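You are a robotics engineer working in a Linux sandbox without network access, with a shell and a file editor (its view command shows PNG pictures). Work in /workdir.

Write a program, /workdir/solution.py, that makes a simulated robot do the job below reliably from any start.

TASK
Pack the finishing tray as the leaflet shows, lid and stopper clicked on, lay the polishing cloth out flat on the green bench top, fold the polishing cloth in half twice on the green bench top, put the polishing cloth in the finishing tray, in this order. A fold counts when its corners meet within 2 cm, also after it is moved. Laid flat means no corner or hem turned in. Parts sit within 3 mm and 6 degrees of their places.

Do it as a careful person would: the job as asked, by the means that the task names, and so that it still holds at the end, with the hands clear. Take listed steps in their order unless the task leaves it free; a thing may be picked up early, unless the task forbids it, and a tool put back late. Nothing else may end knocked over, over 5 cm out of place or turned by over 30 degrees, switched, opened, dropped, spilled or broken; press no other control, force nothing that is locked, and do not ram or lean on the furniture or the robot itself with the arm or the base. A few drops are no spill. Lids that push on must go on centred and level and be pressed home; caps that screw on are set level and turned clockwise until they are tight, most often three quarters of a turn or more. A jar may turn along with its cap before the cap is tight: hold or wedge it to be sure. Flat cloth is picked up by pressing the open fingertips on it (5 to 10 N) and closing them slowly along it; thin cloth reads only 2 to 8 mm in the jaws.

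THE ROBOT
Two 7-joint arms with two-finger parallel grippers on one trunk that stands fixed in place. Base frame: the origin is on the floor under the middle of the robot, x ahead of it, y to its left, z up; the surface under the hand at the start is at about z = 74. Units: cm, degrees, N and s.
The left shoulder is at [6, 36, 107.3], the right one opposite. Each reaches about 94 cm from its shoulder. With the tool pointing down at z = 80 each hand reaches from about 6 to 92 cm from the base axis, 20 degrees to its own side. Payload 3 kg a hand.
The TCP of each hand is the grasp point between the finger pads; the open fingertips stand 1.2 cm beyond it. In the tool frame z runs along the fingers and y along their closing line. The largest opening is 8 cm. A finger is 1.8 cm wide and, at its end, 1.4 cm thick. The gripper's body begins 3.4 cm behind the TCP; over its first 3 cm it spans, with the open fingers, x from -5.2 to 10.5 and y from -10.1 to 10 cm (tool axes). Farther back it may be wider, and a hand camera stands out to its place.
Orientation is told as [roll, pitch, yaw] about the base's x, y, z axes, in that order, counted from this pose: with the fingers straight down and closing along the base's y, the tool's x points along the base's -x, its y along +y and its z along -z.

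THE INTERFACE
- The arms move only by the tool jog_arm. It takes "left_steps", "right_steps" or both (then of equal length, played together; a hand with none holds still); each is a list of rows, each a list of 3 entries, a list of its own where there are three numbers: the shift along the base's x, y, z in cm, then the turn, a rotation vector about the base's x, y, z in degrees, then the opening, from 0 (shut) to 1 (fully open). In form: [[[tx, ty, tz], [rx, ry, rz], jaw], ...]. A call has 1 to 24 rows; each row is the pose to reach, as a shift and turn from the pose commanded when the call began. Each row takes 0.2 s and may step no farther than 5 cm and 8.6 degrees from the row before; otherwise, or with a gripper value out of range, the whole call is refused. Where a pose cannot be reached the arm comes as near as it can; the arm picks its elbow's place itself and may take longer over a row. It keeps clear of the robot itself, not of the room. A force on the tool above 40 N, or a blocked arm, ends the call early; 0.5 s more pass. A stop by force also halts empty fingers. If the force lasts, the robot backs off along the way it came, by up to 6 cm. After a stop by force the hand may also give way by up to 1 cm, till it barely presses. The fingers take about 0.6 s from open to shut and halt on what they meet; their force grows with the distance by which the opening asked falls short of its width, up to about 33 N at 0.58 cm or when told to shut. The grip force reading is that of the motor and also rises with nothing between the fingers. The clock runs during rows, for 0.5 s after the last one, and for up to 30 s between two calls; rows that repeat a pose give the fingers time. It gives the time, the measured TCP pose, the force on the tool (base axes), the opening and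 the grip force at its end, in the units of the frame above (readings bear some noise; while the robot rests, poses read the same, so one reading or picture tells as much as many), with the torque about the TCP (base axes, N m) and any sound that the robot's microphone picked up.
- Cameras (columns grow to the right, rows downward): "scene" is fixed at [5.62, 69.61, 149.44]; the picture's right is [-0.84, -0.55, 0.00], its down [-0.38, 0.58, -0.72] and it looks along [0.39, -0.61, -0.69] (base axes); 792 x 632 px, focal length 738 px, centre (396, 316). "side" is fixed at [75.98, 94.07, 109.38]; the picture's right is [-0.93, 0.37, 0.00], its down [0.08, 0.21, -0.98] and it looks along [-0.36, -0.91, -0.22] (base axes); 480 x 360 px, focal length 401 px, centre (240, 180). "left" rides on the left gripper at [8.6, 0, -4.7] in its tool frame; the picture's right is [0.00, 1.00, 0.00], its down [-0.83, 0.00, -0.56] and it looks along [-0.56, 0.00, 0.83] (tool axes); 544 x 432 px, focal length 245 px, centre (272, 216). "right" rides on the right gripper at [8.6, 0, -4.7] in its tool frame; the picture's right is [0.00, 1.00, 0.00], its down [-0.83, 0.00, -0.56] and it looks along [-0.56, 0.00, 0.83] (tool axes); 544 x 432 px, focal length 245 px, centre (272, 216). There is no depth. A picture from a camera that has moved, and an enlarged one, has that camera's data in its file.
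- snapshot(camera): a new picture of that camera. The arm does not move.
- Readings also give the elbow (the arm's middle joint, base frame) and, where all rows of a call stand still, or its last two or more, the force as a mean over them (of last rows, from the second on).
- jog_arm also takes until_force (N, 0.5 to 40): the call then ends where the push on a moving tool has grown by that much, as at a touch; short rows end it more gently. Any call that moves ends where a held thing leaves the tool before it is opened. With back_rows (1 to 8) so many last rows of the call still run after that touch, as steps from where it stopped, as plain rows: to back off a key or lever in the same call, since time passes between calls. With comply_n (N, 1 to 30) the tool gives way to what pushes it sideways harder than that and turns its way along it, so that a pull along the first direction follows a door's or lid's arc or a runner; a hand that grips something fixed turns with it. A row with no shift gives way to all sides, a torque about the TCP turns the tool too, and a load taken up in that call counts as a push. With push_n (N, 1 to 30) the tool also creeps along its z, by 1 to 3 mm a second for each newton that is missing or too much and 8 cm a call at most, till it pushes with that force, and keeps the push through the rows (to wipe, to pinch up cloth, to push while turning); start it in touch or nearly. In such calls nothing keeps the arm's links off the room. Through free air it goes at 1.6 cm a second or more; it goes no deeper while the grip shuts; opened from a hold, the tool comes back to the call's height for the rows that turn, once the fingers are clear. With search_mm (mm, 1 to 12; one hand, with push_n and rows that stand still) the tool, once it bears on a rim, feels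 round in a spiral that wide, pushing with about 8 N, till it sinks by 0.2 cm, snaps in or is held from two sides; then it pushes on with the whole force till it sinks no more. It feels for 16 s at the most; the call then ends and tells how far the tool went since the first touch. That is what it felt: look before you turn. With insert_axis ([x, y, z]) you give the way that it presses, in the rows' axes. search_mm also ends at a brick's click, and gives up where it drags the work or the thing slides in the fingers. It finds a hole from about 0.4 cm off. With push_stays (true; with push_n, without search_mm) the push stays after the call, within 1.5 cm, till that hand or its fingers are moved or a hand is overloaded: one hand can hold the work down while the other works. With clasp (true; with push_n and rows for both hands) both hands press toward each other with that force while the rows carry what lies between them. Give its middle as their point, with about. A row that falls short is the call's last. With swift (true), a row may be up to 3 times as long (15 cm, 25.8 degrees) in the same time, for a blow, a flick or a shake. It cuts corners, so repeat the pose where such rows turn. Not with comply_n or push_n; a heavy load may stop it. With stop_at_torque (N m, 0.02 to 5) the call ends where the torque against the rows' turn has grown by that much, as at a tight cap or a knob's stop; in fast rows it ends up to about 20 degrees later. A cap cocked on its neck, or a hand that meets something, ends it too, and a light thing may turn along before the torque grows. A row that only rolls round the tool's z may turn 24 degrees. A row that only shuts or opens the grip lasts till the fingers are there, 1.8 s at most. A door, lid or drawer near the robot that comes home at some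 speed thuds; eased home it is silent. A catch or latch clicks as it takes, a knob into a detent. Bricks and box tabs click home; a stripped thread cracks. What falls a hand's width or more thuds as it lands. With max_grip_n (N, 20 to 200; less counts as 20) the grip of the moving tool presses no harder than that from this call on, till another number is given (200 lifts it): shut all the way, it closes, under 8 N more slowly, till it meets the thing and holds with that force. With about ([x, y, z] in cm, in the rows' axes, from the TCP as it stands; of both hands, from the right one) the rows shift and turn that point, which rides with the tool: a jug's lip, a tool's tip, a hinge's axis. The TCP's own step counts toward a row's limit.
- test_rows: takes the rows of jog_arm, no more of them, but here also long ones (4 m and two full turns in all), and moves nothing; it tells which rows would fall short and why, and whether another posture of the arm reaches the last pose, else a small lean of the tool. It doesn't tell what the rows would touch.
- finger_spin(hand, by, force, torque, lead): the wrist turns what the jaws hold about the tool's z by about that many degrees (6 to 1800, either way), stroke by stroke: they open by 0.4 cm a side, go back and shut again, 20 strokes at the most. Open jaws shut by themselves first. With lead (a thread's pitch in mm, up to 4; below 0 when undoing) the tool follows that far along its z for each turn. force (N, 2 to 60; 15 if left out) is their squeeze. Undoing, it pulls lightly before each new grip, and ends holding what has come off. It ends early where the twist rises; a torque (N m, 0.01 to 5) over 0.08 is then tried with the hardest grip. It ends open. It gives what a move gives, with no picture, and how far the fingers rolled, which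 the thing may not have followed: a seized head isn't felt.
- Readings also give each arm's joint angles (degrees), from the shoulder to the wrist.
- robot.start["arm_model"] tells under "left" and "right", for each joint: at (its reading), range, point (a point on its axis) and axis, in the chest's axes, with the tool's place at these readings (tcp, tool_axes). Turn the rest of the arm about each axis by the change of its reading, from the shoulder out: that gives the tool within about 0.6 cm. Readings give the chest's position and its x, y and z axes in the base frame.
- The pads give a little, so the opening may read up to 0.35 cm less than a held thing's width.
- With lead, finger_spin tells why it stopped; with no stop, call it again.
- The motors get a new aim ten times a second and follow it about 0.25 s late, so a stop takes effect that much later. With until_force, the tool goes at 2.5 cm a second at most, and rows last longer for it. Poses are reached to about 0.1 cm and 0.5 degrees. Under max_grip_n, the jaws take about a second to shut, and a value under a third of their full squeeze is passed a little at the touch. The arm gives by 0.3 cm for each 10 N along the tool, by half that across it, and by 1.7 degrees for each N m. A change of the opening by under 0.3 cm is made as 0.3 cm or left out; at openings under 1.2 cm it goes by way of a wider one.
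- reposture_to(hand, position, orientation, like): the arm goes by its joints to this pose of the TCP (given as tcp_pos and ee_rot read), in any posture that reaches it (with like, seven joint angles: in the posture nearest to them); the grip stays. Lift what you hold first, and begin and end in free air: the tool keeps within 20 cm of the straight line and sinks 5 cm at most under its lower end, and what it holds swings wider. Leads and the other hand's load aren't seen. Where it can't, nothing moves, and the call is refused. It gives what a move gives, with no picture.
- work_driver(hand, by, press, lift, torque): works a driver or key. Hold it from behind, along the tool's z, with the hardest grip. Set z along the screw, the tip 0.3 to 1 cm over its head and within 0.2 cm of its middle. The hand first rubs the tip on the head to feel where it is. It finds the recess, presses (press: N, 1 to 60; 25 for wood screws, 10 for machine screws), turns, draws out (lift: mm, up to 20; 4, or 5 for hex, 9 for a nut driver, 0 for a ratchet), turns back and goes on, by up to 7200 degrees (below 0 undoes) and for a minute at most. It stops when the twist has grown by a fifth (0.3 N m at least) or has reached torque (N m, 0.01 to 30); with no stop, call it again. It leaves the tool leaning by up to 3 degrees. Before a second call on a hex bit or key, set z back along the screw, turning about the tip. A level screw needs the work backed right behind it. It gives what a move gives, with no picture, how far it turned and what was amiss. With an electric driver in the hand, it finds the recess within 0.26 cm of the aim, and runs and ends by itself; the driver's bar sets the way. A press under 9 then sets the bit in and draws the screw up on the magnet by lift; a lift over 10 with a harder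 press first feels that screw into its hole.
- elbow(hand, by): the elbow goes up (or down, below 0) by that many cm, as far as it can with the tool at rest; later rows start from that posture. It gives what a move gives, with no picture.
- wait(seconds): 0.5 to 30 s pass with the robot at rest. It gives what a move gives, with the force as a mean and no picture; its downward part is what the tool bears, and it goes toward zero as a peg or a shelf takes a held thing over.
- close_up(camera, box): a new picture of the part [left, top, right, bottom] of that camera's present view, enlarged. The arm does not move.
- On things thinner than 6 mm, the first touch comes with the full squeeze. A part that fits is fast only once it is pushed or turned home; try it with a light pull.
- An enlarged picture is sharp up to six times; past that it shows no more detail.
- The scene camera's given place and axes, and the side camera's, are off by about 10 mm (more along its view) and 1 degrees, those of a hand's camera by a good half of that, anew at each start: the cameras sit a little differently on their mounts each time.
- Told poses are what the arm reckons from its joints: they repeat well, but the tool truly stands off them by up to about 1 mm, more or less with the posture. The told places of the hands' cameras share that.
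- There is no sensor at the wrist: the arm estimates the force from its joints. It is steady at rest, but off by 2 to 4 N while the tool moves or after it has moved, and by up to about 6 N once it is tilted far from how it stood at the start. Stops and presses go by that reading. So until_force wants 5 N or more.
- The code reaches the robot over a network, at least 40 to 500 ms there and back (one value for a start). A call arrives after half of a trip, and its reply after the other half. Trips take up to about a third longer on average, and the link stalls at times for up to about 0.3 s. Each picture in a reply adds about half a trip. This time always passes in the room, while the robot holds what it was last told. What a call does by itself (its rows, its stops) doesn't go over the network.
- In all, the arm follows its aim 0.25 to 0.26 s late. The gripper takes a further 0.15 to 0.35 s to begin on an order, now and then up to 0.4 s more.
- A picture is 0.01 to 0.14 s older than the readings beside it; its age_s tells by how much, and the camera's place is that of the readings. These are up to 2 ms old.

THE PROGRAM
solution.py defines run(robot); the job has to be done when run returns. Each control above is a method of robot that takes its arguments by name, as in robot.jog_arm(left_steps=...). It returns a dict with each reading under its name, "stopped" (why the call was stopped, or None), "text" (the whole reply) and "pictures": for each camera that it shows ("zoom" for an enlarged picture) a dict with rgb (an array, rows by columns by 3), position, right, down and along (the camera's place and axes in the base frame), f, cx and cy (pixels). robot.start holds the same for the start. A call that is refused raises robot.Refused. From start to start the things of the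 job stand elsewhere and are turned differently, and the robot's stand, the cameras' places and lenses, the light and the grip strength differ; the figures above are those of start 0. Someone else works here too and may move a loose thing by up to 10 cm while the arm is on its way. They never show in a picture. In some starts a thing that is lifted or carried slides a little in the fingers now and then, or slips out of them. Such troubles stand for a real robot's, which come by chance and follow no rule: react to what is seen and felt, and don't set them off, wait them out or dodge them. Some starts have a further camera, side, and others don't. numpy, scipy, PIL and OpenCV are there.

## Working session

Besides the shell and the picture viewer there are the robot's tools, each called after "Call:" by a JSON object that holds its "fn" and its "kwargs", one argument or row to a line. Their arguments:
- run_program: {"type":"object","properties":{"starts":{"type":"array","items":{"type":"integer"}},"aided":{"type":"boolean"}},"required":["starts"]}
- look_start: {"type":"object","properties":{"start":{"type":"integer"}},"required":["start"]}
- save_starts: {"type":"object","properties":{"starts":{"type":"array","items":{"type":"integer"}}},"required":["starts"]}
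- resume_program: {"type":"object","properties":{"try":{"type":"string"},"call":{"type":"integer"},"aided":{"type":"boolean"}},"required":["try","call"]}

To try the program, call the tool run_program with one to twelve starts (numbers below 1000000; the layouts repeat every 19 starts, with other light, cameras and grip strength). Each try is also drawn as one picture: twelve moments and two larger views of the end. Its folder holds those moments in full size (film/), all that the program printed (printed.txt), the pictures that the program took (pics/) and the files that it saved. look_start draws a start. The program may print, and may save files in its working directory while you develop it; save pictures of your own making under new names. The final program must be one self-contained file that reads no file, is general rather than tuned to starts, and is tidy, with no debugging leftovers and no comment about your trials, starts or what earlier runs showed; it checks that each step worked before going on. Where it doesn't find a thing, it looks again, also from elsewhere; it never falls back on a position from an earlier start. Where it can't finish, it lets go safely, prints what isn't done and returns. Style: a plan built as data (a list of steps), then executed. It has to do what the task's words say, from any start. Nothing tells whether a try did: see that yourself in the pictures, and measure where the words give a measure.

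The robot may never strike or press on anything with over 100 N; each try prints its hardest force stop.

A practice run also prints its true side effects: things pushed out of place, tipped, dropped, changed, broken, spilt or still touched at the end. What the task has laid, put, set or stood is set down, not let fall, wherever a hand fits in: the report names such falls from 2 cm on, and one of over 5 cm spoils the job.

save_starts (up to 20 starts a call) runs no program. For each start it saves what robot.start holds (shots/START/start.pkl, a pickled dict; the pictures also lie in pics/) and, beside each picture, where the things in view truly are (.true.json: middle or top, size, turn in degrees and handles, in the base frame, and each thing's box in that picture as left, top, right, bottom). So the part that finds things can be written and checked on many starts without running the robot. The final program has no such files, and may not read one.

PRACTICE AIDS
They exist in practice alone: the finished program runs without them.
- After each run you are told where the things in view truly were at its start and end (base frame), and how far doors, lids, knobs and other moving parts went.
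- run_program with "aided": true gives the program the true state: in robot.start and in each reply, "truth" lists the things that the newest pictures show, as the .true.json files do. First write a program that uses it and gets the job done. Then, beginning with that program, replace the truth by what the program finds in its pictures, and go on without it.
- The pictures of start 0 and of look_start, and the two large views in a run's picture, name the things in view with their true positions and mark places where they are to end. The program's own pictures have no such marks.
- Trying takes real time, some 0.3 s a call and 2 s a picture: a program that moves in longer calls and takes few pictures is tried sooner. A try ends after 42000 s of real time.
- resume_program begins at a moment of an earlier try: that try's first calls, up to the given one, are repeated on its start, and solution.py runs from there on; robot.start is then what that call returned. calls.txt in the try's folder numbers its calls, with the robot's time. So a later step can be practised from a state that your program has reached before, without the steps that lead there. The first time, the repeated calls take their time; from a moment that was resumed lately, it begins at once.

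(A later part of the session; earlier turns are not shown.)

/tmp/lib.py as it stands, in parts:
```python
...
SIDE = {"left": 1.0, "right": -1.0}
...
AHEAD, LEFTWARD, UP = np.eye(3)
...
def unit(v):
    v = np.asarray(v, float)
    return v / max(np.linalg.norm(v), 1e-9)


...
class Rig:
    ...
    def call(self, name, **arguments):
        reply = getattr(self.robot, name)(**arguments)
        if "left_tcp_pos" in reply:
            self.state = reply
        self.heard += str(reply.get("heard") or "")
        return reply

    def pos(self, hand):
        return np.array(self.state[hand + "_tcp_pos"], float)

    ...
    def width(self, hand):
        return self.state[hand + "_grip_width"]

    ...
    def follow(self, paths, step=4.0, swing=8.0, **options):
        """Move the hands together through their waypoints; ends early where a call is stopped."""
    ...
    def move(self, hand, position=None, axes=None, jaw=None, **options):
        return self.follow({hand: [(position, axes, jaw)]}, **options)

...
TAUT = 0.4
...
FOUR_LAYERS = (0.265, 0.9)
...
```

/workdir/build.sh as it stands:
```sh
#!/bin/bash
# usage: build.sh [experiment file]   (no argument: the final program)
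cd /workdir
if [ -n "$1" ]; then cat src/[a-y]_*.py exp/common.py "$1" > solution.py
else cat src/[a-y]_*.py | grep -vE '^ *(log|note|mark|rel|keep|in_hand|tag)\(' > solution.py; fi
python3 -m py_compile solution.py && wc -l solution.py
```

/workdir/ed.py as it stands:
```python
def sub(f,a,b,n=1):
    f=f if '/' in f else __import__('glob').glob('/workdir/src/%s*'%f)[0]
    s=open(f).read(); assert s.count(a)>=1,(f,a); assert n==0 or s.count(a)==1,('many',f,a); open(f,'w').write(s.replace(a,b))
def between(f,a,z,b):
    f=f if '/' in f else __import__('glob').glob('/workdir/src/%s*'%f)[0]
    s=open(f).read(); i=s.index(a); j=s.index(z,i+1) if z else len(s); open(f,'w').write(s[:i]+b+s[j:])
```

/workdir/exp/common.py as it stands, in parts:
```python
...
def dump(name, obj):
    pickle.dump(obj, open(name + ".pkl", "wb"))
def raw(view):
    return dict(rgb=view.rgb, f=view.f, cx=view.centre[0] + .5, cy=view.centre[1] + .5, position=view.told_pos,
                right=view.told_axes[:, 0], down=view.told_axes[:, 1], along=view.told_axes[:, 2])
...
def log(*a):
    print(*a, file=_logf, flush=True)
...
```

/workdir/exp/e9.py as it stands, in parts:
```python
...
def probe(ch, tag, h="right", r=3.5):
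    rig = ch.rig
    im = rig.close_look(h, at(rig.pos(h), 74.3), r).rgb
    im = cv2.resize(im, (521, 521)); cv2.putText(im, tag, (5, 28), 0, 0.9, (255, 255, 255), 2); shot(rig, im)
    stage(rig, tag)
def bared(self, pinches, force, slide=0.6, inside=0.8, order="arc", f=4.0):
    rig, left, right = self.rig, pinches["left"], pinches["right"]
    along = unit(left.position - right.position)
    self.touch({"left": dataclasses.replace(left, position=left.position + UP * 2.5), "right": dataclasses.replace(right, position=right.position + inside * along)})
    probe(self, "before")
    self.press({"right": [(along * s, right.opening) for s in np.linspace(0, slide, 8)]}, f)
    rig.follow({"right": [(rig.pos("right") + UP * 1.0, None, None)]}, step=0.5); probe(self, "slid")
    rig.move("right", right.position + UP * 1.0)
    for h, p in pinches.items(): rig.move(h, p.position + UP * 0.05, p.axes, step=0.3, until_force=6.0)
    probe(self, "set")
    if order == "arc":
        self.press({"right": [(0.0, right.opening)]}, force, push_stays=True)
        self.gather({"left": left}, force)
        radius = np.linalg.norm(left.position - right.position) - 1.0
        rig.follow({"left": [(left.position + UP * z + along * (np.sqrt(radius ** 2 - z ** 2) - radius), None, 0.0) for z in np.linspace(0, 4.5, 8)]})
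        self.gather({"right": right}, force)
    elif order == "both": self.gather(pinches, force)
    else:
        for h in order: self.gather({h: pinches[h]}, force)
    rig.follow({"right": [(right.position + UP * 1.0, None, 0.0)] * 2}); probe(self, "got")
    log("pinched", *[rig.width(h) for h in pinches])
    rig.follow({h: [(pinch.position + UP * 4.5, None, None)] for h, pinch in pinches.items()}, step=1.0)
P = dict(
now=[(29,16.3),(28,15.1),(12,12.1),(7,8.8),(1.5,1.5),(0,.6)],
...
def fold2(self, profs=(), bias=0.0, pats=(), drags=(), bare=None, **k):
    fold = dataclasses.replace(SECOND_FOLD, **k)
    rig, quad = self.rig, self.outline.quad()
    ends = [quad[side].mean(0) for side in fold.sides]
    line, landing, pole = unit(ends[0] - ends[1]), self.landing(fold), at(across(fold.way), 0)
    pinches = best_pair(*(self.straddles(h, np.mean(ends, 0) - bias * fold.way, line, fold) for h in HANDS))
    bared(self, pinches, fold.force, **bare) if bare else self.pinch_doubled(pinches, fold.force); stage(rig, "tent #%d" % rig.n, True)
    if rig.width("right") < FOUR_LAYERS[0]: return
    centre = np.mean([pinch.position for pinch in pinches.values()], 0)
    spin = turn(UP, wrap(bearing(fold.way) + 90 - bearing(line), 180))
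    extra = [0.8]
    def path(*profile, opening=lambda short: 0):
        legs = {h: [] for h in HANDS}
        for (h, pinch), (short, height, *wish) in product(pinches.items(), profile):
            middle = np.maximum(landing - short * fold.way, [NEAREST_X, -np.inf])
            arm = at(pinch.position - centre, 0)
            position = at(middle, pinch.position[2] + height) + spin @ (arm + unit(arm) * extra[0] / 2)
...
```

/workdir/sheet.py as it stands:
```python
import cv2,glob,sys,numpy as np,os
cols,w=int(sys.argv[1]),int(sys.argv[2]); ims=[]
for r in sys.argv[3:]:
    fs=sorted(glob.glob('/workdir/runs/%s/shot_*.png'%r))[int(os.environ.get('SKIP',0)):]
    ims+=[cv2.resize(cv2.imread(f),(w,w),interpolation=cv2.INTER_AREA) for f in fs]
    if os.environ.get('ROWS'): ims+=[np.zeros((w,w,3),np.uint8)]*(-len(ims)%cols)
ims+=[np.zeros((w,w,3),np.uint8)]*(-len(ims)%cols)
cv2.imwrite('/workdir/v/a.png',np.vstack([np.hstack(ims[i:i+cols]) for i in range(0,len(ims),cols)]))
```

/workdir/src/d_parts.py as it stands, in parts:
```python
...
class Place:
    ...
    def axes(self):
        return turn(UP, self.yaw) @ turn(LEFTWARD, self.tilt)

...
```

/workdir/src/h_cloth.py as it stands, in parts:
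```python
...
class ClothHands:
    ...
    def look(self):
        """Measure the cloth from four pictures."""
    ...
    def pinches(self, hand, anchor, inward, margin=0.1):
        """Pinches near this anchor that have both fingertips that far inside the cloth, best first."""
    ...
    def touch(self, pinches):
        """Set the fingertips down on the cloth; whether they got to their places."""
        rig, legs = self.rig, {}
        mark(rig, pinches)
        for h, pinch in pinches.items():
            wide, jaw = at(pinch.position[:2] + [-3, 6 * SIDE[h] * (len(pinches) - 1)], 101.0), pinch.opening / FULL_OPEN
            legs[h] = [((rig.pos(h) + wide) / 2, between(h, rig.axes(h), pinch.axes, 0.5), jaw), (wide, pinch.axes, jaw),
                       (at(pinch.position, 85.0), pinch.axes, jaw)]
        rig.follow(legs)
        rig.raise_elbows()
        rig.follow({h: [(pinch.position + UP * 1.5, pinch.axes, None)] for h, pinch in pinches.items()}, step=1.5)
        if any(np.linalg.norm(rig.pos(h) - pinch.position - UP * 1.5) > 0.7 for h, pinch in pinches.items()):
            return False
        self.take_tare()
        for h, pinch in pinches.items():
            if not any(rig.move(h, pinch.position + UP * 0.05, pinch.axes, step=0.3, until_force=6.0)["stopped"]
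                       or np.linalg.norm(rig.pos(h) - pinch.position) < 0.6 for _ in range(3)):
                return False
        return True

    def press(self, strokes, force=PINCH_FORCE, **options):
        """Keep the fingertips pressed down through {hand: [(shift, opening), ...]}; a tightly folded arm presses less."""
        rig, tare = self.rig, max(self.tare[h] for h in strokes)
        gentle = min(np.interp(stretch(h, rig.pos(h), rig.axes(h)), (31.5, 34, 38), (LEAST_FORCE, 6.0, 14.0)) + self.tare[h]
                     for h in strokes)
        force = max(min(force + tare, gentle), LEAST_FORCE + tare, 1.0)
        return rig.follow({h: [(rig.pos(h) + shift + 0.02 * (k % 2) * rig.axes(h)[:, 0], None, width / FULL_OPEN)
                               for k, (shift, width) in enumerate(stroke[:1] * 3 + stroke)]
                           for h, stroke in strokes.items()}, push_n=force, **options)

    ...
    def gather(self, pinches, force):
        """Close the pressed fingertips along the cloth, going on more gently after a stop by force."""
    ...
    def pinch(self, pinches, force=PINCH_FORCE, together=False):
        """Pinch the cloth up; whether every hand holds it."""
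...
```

View /workdir/v/a.png

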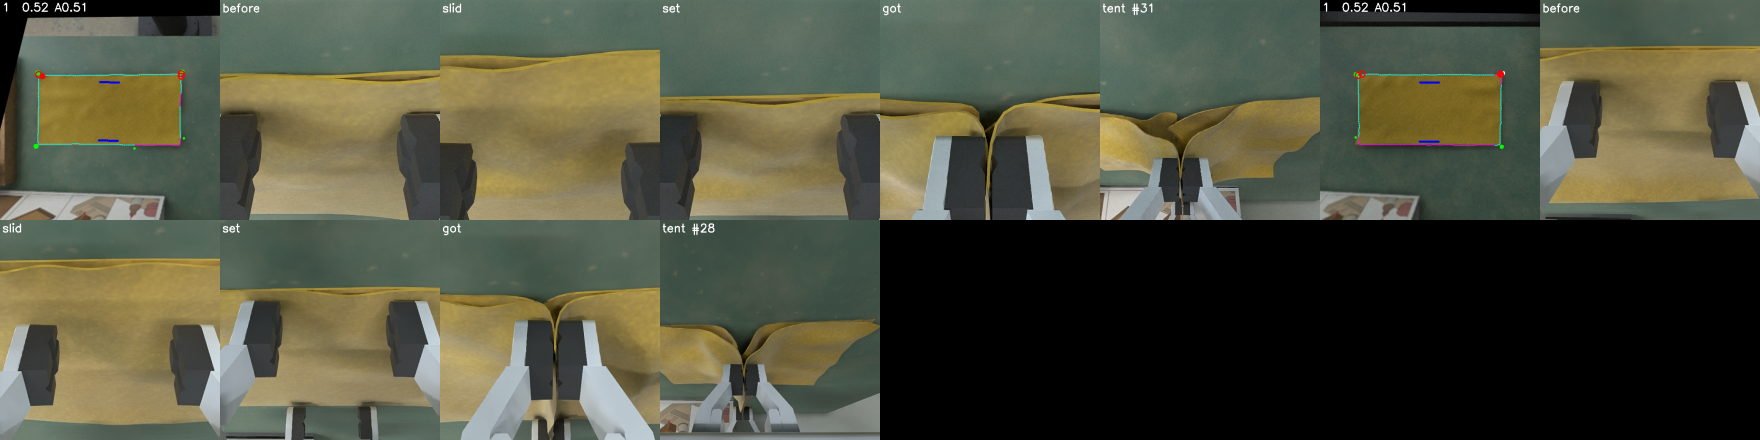

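```bash
cd /workdir && python3 - <<'E'
import cv2,numpy as np
ims=[cv2.imread('runs/%s/shot_%02d.png'%(r,k)) for r in ('147_start3','148_start7') for k in (4,5,6)]
cv2.imwrite('v/a.png',np.vstack([np.hstack(ims[:3]),np.hstack(ims[3:])]))
E
grep -A3 "^poses" runs/148_start7/log.txt | head -1; grep -B1 "STAGE set" runs/14[78]*/log.txt | cut -c1-150; grep -m1 TEXT runs/147*/log.txt | cut -c300-
```

```text
poses [('left', array([44.8,  5.6, 78. ]), -180, array([-0.21,  0.  , -0.98])), ('right', array([30.8,  5.6, 75.5]), 0, array([ 0.21, -0.  , -0.98]))]
runs/147_start3/log.txt-#21  t=1092 (3s) r [42.84, -4.48, 75.57] [0, -12, -1] w4.60 F[-0.7, -1.6, 0.5] e12  
runs/147_start3/log.txt:STAGE set        dy [ 16.5 -16.1 -17.   16.5] dx [-0.3  0.2 -0.2  0.2] z [0.2 1.2 0.3 0.1] spread 33.5
--
runs/148_start7/log.txt-#21  t=734 (5s) r [29.96, 5.6, 75.57] [0, -12, 0] w4.60 F[0.5, -1.3, 2.7] e-7  
runs/148_start7/log.txt:STAGE set        dy [ 16.6  16.4 -17.  -16. ] dx [ 0.  -0.2  0.2 -0.1] z [0.8 0.1 0.1 0.2] spread 33.6
] left hand out of reach, approached as far as the arm can: row 5 (row 5: joint 1, 2 at its end (1 is at t
```

View /workdir/v/a.png

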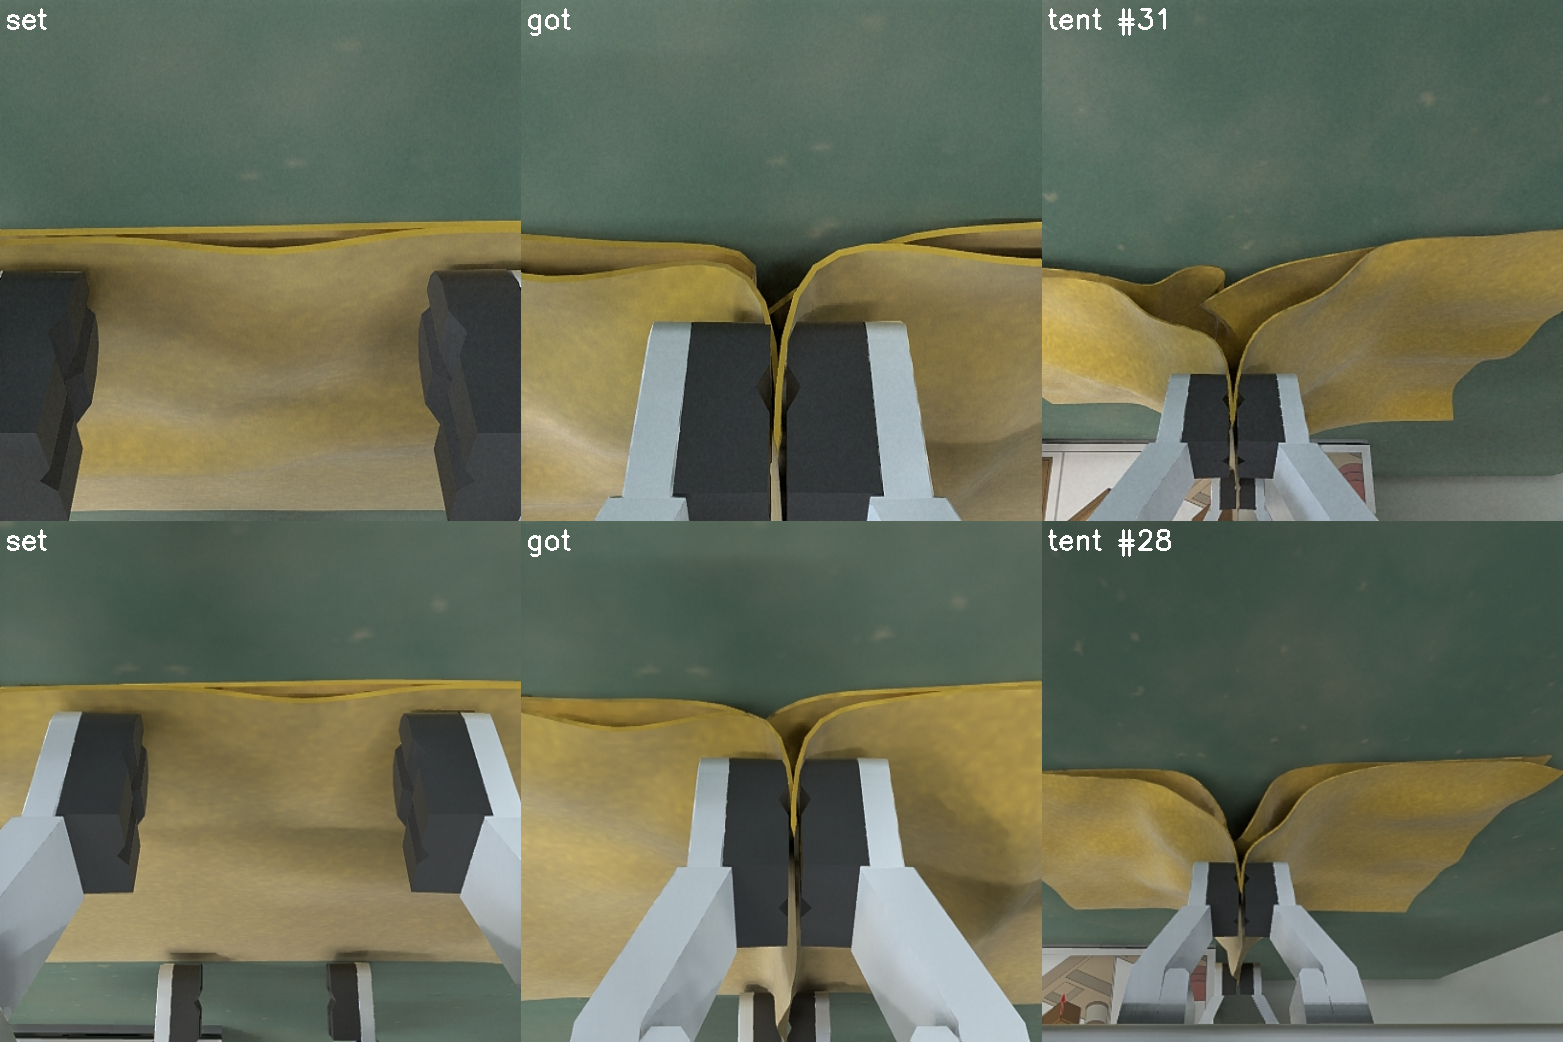

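```bash
cd /workdir && cat > /tmp/e.py <<'E'
from ed import *
between('h_','''        for h, pinch in pinches.items():
            if not any(rig.move''','    def press(','''        return all(self.lower(h, pinch) for h, pinch in pinches.items())

    def lower(self, hand, pinch):
        """Go down to the first touch, with the elbow higher if a joint is at its end; whether the fingertips got there."""
        for _ in range(3):
            felt = self.rig.move(hand, pinch.position + UP * 0.05, pinch.axes, step=0.3, until_force=6.0)["stopped"]
            if felt or np.linalg.norm(self.rig.pos(hand) - pinch.position) < 0.6:
                return True
            self.rig.call("elbow", hand=hand, by=10)
        return False

''')
between('exp/e9.py','def bared(','P = dict(','''def slow(self, hand, force, ws):
    self.press({hand: [(0.0, w) for w in ws]}, force, push_stays=True)
def bared(self, pinches, force, order="arc", lift=4.5, pre=(), f=None):
    rig, left, right = self.rig, pinches["left"], pinches["right"]
    along = unit(left.position - right.position)
    log("touch", self.touch(pinches))
    if order == "arc":
        self.press({"right": [(0.0, right.opening)]}, force, push_stays=True)
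        self.gather({"left": left}, force)
        radius = np.linalg.norm(left.position - right.position) - 1.0
        rig.follow({"left": [(left.position + UP * z + along * (np.sqrt(radius ** 2 - z ** 2) - radius), None, 0.0) for z in np.linspace(0, lift, 8)]})
        for ws in pre: slow(self, "right", f or force, ws); probe(self, "pre")
        self.gather({"right": right}, f or force)
    elif order == "both": self.gather(pinches, f or force)
    else:
        for h in order: self.gather({h: pinches[h]}, force)
    rig.follow({"right": [(right.position + UP * 1.0, None, 0.0)] * 2}); probe(self, "got")
    log("pinched", *[rig.width(h) for h in pinches])
    rig.follow({h: [(pinch.position + UP * z + TAUT * SIDE[h] * along * (z > 5), None, None) for z in (4.5, 7)] for h, pinch in pinches.items()}, step=1.0)
''')
sub('exp/e9.py','    if rig.width("right") < FOUR_LAYERS[0]: return\n','    dump("door", dict(view=(raw(rig.look("right")), rig.correction["right"]), pos=rig.pos("right"), axes=rig.axes("right")))\n')
E
PYTHONPATH=. python3 /tmp/e.py
cat > variants.txt <<'E'
[(f,dict(profs=[("now",.8,1.6)],bare=b)) for b in (dict(order="arc"),dict(order="both"),dict(pre=[[4.6,4.25,3.9,3.9,3.9],[3.9,3.55,3.2,3.2]])) for f in ("134_start3","134_start7")]
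E
echo 0 > variant.txt; ./build.sh exp/e9.py
```

```text
2465 solution.py
```

Call:
{"fn": "resume_program", "kwargs": {
  "try": "147_start3",
  "call": 446,
  "aided": true
}}

```text
start 3: the program ran to its end; ended at 1134 s after 42 calls; force stops 0; side effects: none; picture: runs/149_start3/film.png
truly, at the start (base frame, cm): wax tin middle [41.2, 6.1, 76.0], turned 160.0 degrees; teak oil bottle middle [45.6, 40.6, 78.1], turned 82.0 degrees; cork rubbing block middle [51.9, 17.8, 75.8], turned -124.0 degrees; wax tin lid middle [42.4, 29.3, 74.6], turned 56.0 degrees; bottle stopper middle [53.4, 28.2, 75.2], turned 14.0 degrees; polishing cloth middle [76.8, 24.9, 76.0], its own corners [[70.1, 29.3, 74.1], [67.7, 19.9, 74.3], [84.4, 24.3, 74.2], [84.1, 32.9, 74.7]], 23% lying open; green bench top top [63.5, -5.0, 74.0], turned -90.0 degrees; finishing tray top [48.5, -38.0, 74.6], turned -90.0 degrees; leaflet middle [79.2, -12.7, 87.3], turned -92.0 degrees; finishing tray middle [52.0, -38.0, 75.4], turned -90.0 degrees
truly, at the end (base frame, cm): wax tin middle [63.2, -30.4, 77.2], turned 131.0 degrees; teak oil bottle middle [63.2, -38.4, 79.3], turned 28.0 degrees; cork rubbing block middle [63.2, -45.8, 77.0], turned -90.0 degrees; wax tin lid middle [63.2, -30.4, 79.0], turned -55.0 degrees; bottle stopper middle [63.2, -38.4, 83.4], turned -16.0 degrees; polishing cloth middle [43.7, 1.7, 75.1], its own corners [[34.4, 3.7, 74.1], [36.8, 3.9, 74.3], [34.8, -6.6, 74.1], [41.5, 12.8, 74.1]], 28% lying open; green bench top top [63.5, -5.0, 74.0], turned -90.0 degrees; finishing tray top [48.5, -38.0, 74.6], turned -90.0 degrees; finishing tray middle [52.0, -38.0, 75.4], turned -90.0 degrees
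```

Call:
{"fn": "resume_program", "kwargs": {
  "try": "148_start7",
  "call": 330,
  "aided": true
}}

```text
start 7: the program ran to its end; ended at 777 s after 41 calls; force stops 0; side effects: none; picture: runs/150_start7/film.png
truly, at the start (base frame, cm): wax tin middle [29.3, -3.5, 76.0], turned -31.0 degrees; teak oil bottle middle [46.2, 30.6, 78.1], turned -26.0 degrees; cork rubbing block middle [35.7, 16.3, 75.8], turned -70.0 degrees; wax tin lid middle [26.8, 17.4, 74.6], turned 5.0 degrees; bottle stopper middle [38.8, -3.5, 75.2], turned 30.0 degrees; polishing cloth middle [60.0, 20.0, 75.9], its own corners [[54.3, 25.5, 74.1], [48.6, 17.0, 74.4], [67.7, 13.7, 74.1], [64.4, 28.4, 74.1]], 25% lying open; green bench top top [48.5, -10.0, 74.0], turned -90.0 degrees; finishing tray top [33.5, -43.0, 74.6], turned -90.0 degrees; leaflet middle [66.1, -18.1, 87.3], turned -93.0 degrees; finishing tray middle [37.0, -43.0, 75.4], turned -90.0 degrees
truly, at the end (base frame, cm): wax tin middle [48.0, -36.0, 77.2], turned -39.0 degrees; teak oil bottle middle [47.8, -43.9, 79.3], turned -72.0 degrees; cork rubbing block middle [47.7, -51.1, 77.0], turned -92.0 degrees; wax tin lid middle [48.0, -36.0, 79.0], turned 8.0 degrees; bottle stopper middle [47.8, -43.9, 83.4], turned -6.0 degrees; polishing cloth middle [33.8, 5.8, 74.7], its own corners [[24.1, 12.5, 75.0], [32.9, 17.6, 74.1], [30.3, 11.5, 74.1], [24.1, 10.6, 74.2]], 29% lying open; green bench top top [48.5, -10.0, 74.0], turned -90.0 degrees; finishing tray top [33.2, -43.2, 74.6], turned -91.0 degrees
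```

Call:
{"fn": "resume_program", "kwargs": {
  "try": "147_start3",
  "call": 446,
  "aided": true
}}

```text
start 3: the program ran to its end; ended at 1128 s after 40 calls; force stops 0; side effects: none; picture: runs/151_start3/film.png
truly, at the start (base frame, cm): wax tin middle [41.2, 6.1, 76.0], turned 160.0 degrees; teak oil bottle middle [45.6, 40.6, 78.1], turned 82.0 degrees; cork rubbing block middle [51.9, 17.8, 75.8], turned -124.0 degrees; wax tin lid middle [42.4, 29.3, 74.6], turned 56.0 degrees; bottle stopper middle [53.4, 28.2, 75.2], turned 14.0 degrees; polishing cloth middle [76.8, 24.9, 76.0], its own corners [[70.1, 29.3, 74.1], [67.7, 19.9, 74.3], [84.4, 24.3, 74.2], [84.1, 32.9, 74.7]], 23% lying open; green bench top top [63.5, -5.0, 74.0], turned -90.0 degrees; finishing tray top [48.5, -38.0, 74.6], turned -90.0 degrees; leaflet middle [79.2, -12.7, 87.3], turned -92.0 degrees; finishing tray middle [52.0, -38.0, 75.4], turned -90.0 degrees
truly, at the end (base frame, cm): wax tin middle [63.2, -30.4, 77.2], turned 131.0 degrees; teak oil bottle middle [63.2, -38.4, 79.3], turned 28.0 degrees; cork rubbing block middle [63.2, -45.8, 77.0], turned -90.0 degrees; wax tin lid middle [63.2, -30.4, 79.0], turned -55.0 degrees; bottle stopper middle [63.2, -38.4, 83.4], turned -16.0 degrees; polishing cloth middle [49.8, -1.9, 74.7], its own corners [[39.5, 5.3, 74.2], [40.1, 2.3, 74.1], [45.9, 3.1, 74.1], [46.5, 8.9, 74.1]], 30% lying open; green bench top top [63.5, -5.0, 74.0], turned -90.0 degrees; finishing tray top [48.5, -38.0, 74.6], turned -90.0 degrees; finishing tray middle [52.0, -38.0, 75.4], turned -90.0 degrees
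```

Call:
{"fn": "resume_program", "kwargs": {
  "try": "148_start7",
  "call": 330,
  "aided": true
}}

```text
start 7: the program ran to its end; ended at 773 s after 38 calls; force stops 0; side effects: none; picture: runs/152_start7/film.png
truly, at the start (base frame, cm): wax tin middle [29.3, -3.5, 76.0], turned -31.0 degrees; teak oil bottle middle [46.2, 30.6, 78.1], turned -26.0 degrees; cork rubbing block middle [35.7, 16.3, 75.8], turned -70.0 degrees; wax tin lid middle [26.8, 17.4, 74.6], turned 5.0 degrees; bottle stopper middle [38.8, -3.5, 75.2], turned 30.0 degrees; polishing cloth middle [60.0, 20.0, 75.9], its own corners [[54.3, 25.5, 74.1], [48.6, 17.0, 74.4], [67.7, 13.7, 74.1], [64.4, 28.4, 74.1]], 25% lying open; green bench top top [48.5, -10.0, 74.0], turned -90.0 degrees; finishing tray top [33.5, -43.0, 74.6], turned -90.0 degrees; leaflet middle [66.1, -18.1, 87.3], turned -93.0 degrees; finishing tray middle [37.0, -43.0, 75.4], turned -90.0 degrees
truly, at the end (base frame, cm): wax tin middle [48.0, -36.0, 77.2], turned -39.0 degrees; teak oil bottle middle [47.8, -43.9, 79.3], turned -72.0 degrees; cork rubbing block middle [47.7, -51.1, 77.0], turned -92.0 degrees; wax tin lid middle [48.0, -36.0, 79.0], turned 8.0 degrees; bottle stopper middle [47.8, -43.9, 83.4], turned -6.0 degrees; polishing cloth middle [33.9, 5.6, 74.8], its own corners [[24.2, 12.4, 75.0], [31.2, 17.1, 74.9], [30.3, 10.1, 74.1], [24.0, 10.4, 74.2]], 28% lying open; green bench top top [48.5, -10.0, 74.0], turned -90.0 degrees; finishing tray top [33.2, -43.2, 74.6], turned -91.0 degrees
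```

Call:
{"fn": "resume_program", "kwargs": {
  "try": "147_start3",
  "call": 446,
  "aided": true
}}

```text
start 3: the program ran to its end; ended at 1143 s after 48 calls; force stops 0; side effects: none; picture: runs/153_start3/film.png
truly, at the start (base frame, cm): wax tin middle [41.2, 6.1, 76.0], turned 160.0 degrees; teak oil bottle middle [45.6, 40.6, 78.1], turned 82.0 degrees; cork rubbing block middle [51.9, 17.8, 75.8], turned -124.0 degrees; wax tin lid middle [42.4, 29.3, 74.6], turned 56.0 degrees; bottle stopper middle [53.4, 28.2, 75.2], turned 14.0 degrees; polishing cloth middle [76.8, 24.9, 76.0], its own corners [[70.1, 29.3, 74.1], [67.7, 19.9, 74.3], [84.4, 24.3, 74.2], [84.1, 32.9, 74.7]], 23% lying open; green bench top top [63.5, -5.0, 74.0], turned -90.0 degrees; finishing tray top [48.5, -38.0, 74.6], turned -90.0 degrees; leaflet middle [79.2, -12.7, 87.3], turned -92.0 degrees; finishing tray middle [52.0, -38.0, 75.4], turned -90.0 degrees
truly, at the end (base frame, cm): wax tin middle [63.2, -30.4, 77.2], turned 131.0 degrees; teak oil bottle middle [63.2, -38.4, 79.3], turned 28.0 degrees; cork rubbing block middle [63.2, -45.8, 77.0], turned -90.0 degrees; wax tin lid middle [63.2, -30.4, 79.0], turned -55.0 degrees; bottle stopper middle [63.2, -38.4, 83.4], turned -16.0 degrees; polishing cloth middle [49.7, -2.0, 74.9], its own corners [[39.6, 4.8, 74.3], [39.2, 1.7, 74.1], [45.8, 2.7, 74.2], [46.8, 9.6, 74.1]], 30% lying open; green bench top top [63.5, -5.0, 74.0], turned -90.0 degrees; finishing tray top [48.5, -38.0, 74.6], turned -90.0 degrees; finishing tray middle [52.0, -38.0, 75.4], turned -90.0 degrees
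```

Call:
{"fn": "resume_program", "kwargs": {
  "try": "148_start7",
  "call": 330,
  "aided": true
}}

```text
start 7: the program ran to its end; ended at 786 s after 47 calls; force stops 0; side effects: none; picture: runs/154_start7/film.png
truly, at the start (base frame, cm): wax tin middle [29.3, -3.5, 76.0], turned -31.0 degrees; teak oil bottle middle [46.2, 30.6, 78.1], turned -26.0 degrees; cork rubbing block middle [35.7, 16.3, 75.8], turned -70.0 degrees; wax tin lid middle [26.8, 17.4, 74.6], turned 5.0 degrees; bottle stopper middle [38.8, -3.5, 75.2], turned 30.0 degrees; polishing cloth middle [60.0, 20.0, 75.9], its own corners [[54.3, 25.5, 74.1], [48.6, 17.0, 74.4], [67.7, 13.7, 74.1], [64.4, 28.4, 74.1]], 25% lying open; green bench top top [48.5, -10.0, 74.0], turned -90.0 degrees; finishing tray top [33.5, -43.0, 74.6], turned -90.0 degrees; leaflet middle [66.1, -18.1, 87.3], turned -93.0 degrees; finishing tray middle [37.0, -43.0, 75.4], turned -90.0 degrees
truly, at the end (base frame, cm): wax tin middle [48.0, -36.0, 77.2], turned -39.0 degrees; teak oil bottle middle [47.8, -43.9, 79.3], turned -72.0 degrees; cork rubbing block middle [47.7, -51.1, 77.0], turned -92.0 degrees; wax tin lid middle [48.0, -36.0, 79.0], turned 8.0 degrees; bottle stopper middle [47.8, -43.9, 83.4], turned -6.0 degrees; polishing cloth middle [35.6, 5.5, 74.7], its own corners [[25.3, 12.6, 74.7], [37.1, 18.0, 74.1], [32.3, 11.4, 74.1], [25.2, 10.0, 74.4]], 31% lying open; green bench top top [48.5, -10.0, 74.0], turned -90.0 degrees; finishing tray top [33.2, -43.2, 74.6], turned -91.0 degrees
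```

```bash
cd /workdir; for r in $(ls runs | tail -6); do echo == $r; grep -E "^STAGE (tent|END)|^pinched|TROUBLE|limit|elbow t|touch F" runs/$r/log.txt | cut -c1-150; done;  SKIP=1 ROWS=1 python3 sheet.py 6 260 $(ls runs | tail -6)
```

```text
== 149_start3
#10 elbow t=1075 (1s) r [42.98, -4.18, 85.12] [0, -12, -1] w4.60 F[0.0, -1.0, 0.9] e-6  
pinched 0.0 0.19
STAGE tent #21   dy [ 10.5 -10.4 -16.1  16.1] dx [-2.3 -1.   1.4  1.9] z [0.4 0.9 0.4 0.1] spread 32.2
STAGE END #40    dy [  0.2   0.4 -10.    9.4] dx [-2.5 -0.1 -2.1  4.6] z [0.1 0.3 0.1 0.1] spread 20.5
== 150_start7
pinched 0.23 0.21
STAGE tent #20   dy [ 11.4  11.8 -12.8 -10.4] dx [-0.6  0.   0.5  0.1] z [0.7 0.1 0.1 0.1] spread 24.6
STAGE END #39    dy [-0.6  4.6 -1.6 -2.5] dx [-3.8  5.   2.4 -3.8] z [1.  0.1 0.1 0.2] spread 11.2
== 151_start3
#10 elbow t=1076 (1s) r [42.73, -4.44, 85.03] [0, -12, -2] w4.60 F[0.1, -1.5, -0.1] e-5  
#13 elbow t=1081 (1s) l [57.33, -4.5, 76.16] [0, -12, 179] w4.55 F[0.8, -0.8, 1.1] e20  
pinched 0.24 0.19
STAGE tent #20   dy [ 11.4 -11.  -12.6  12.2] dx [-0.7  0.2  0.3  0.4] z [0.2 1.1 0.1 0.1] spread 24.9
STAGE END #38    dy [ 0.4 -2.6 -1.8  4. ] dx [-3.5 -2.9  2.9  3.5] z [0.2 0.1 0.1 0.1] spread 9.2
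== 152_start7
pinched 0.42 0.21
STAGE tent #17   dy [ 11.1  12.4 -12.4 -11.2] dx [-0.8  0.1  0.5  0.3] z [0.9 0.1 0.1 0.1] spread 24.8
STAGE END #36    dy [-0.1  4.6 -2.4 -2.1] dx [-3.2  3.8  2.9 -3.4] z [1.  0.9 0.1 0.2] spread 9.9
== 153_start3
#10 elbow t=1076 (1s) r [42.86, -4.26, 84.99] [0, -12, -1] w4.60 F[0.0, -1.2, 0.5] e-6  
pinched 0.23 0.2
STAGE tent #27   dy [ 11.7 -10.9 -12.1  11.3] dx [-0.7  0.7  0.3 -0.2] z [0.2 1.1 0.1 0.1] spread 23.8
STAGE END #46    dy [ 0.1 -3.  -2.   4.9] dx [-3.2 -3.6  2.9  3.9] z [0.3 0.1 0.2 0.1] spread 11.0
== 154_start7
pinched 0.21 0.21
STAGE tent #26   dy [ 11.8  11.7 -12.2 -11.4] dx [-0.8 -0.4  0.5  0.6] z [1.  0.1 0.1 0.2] spread 24.1
STAGE END #45    dy [-0.4  5.  -1.6 -3. ] dx [-4.7  7.1  2.3 -4.8] z [0.7 0.1 0.1 0.4] spread 14.3
```

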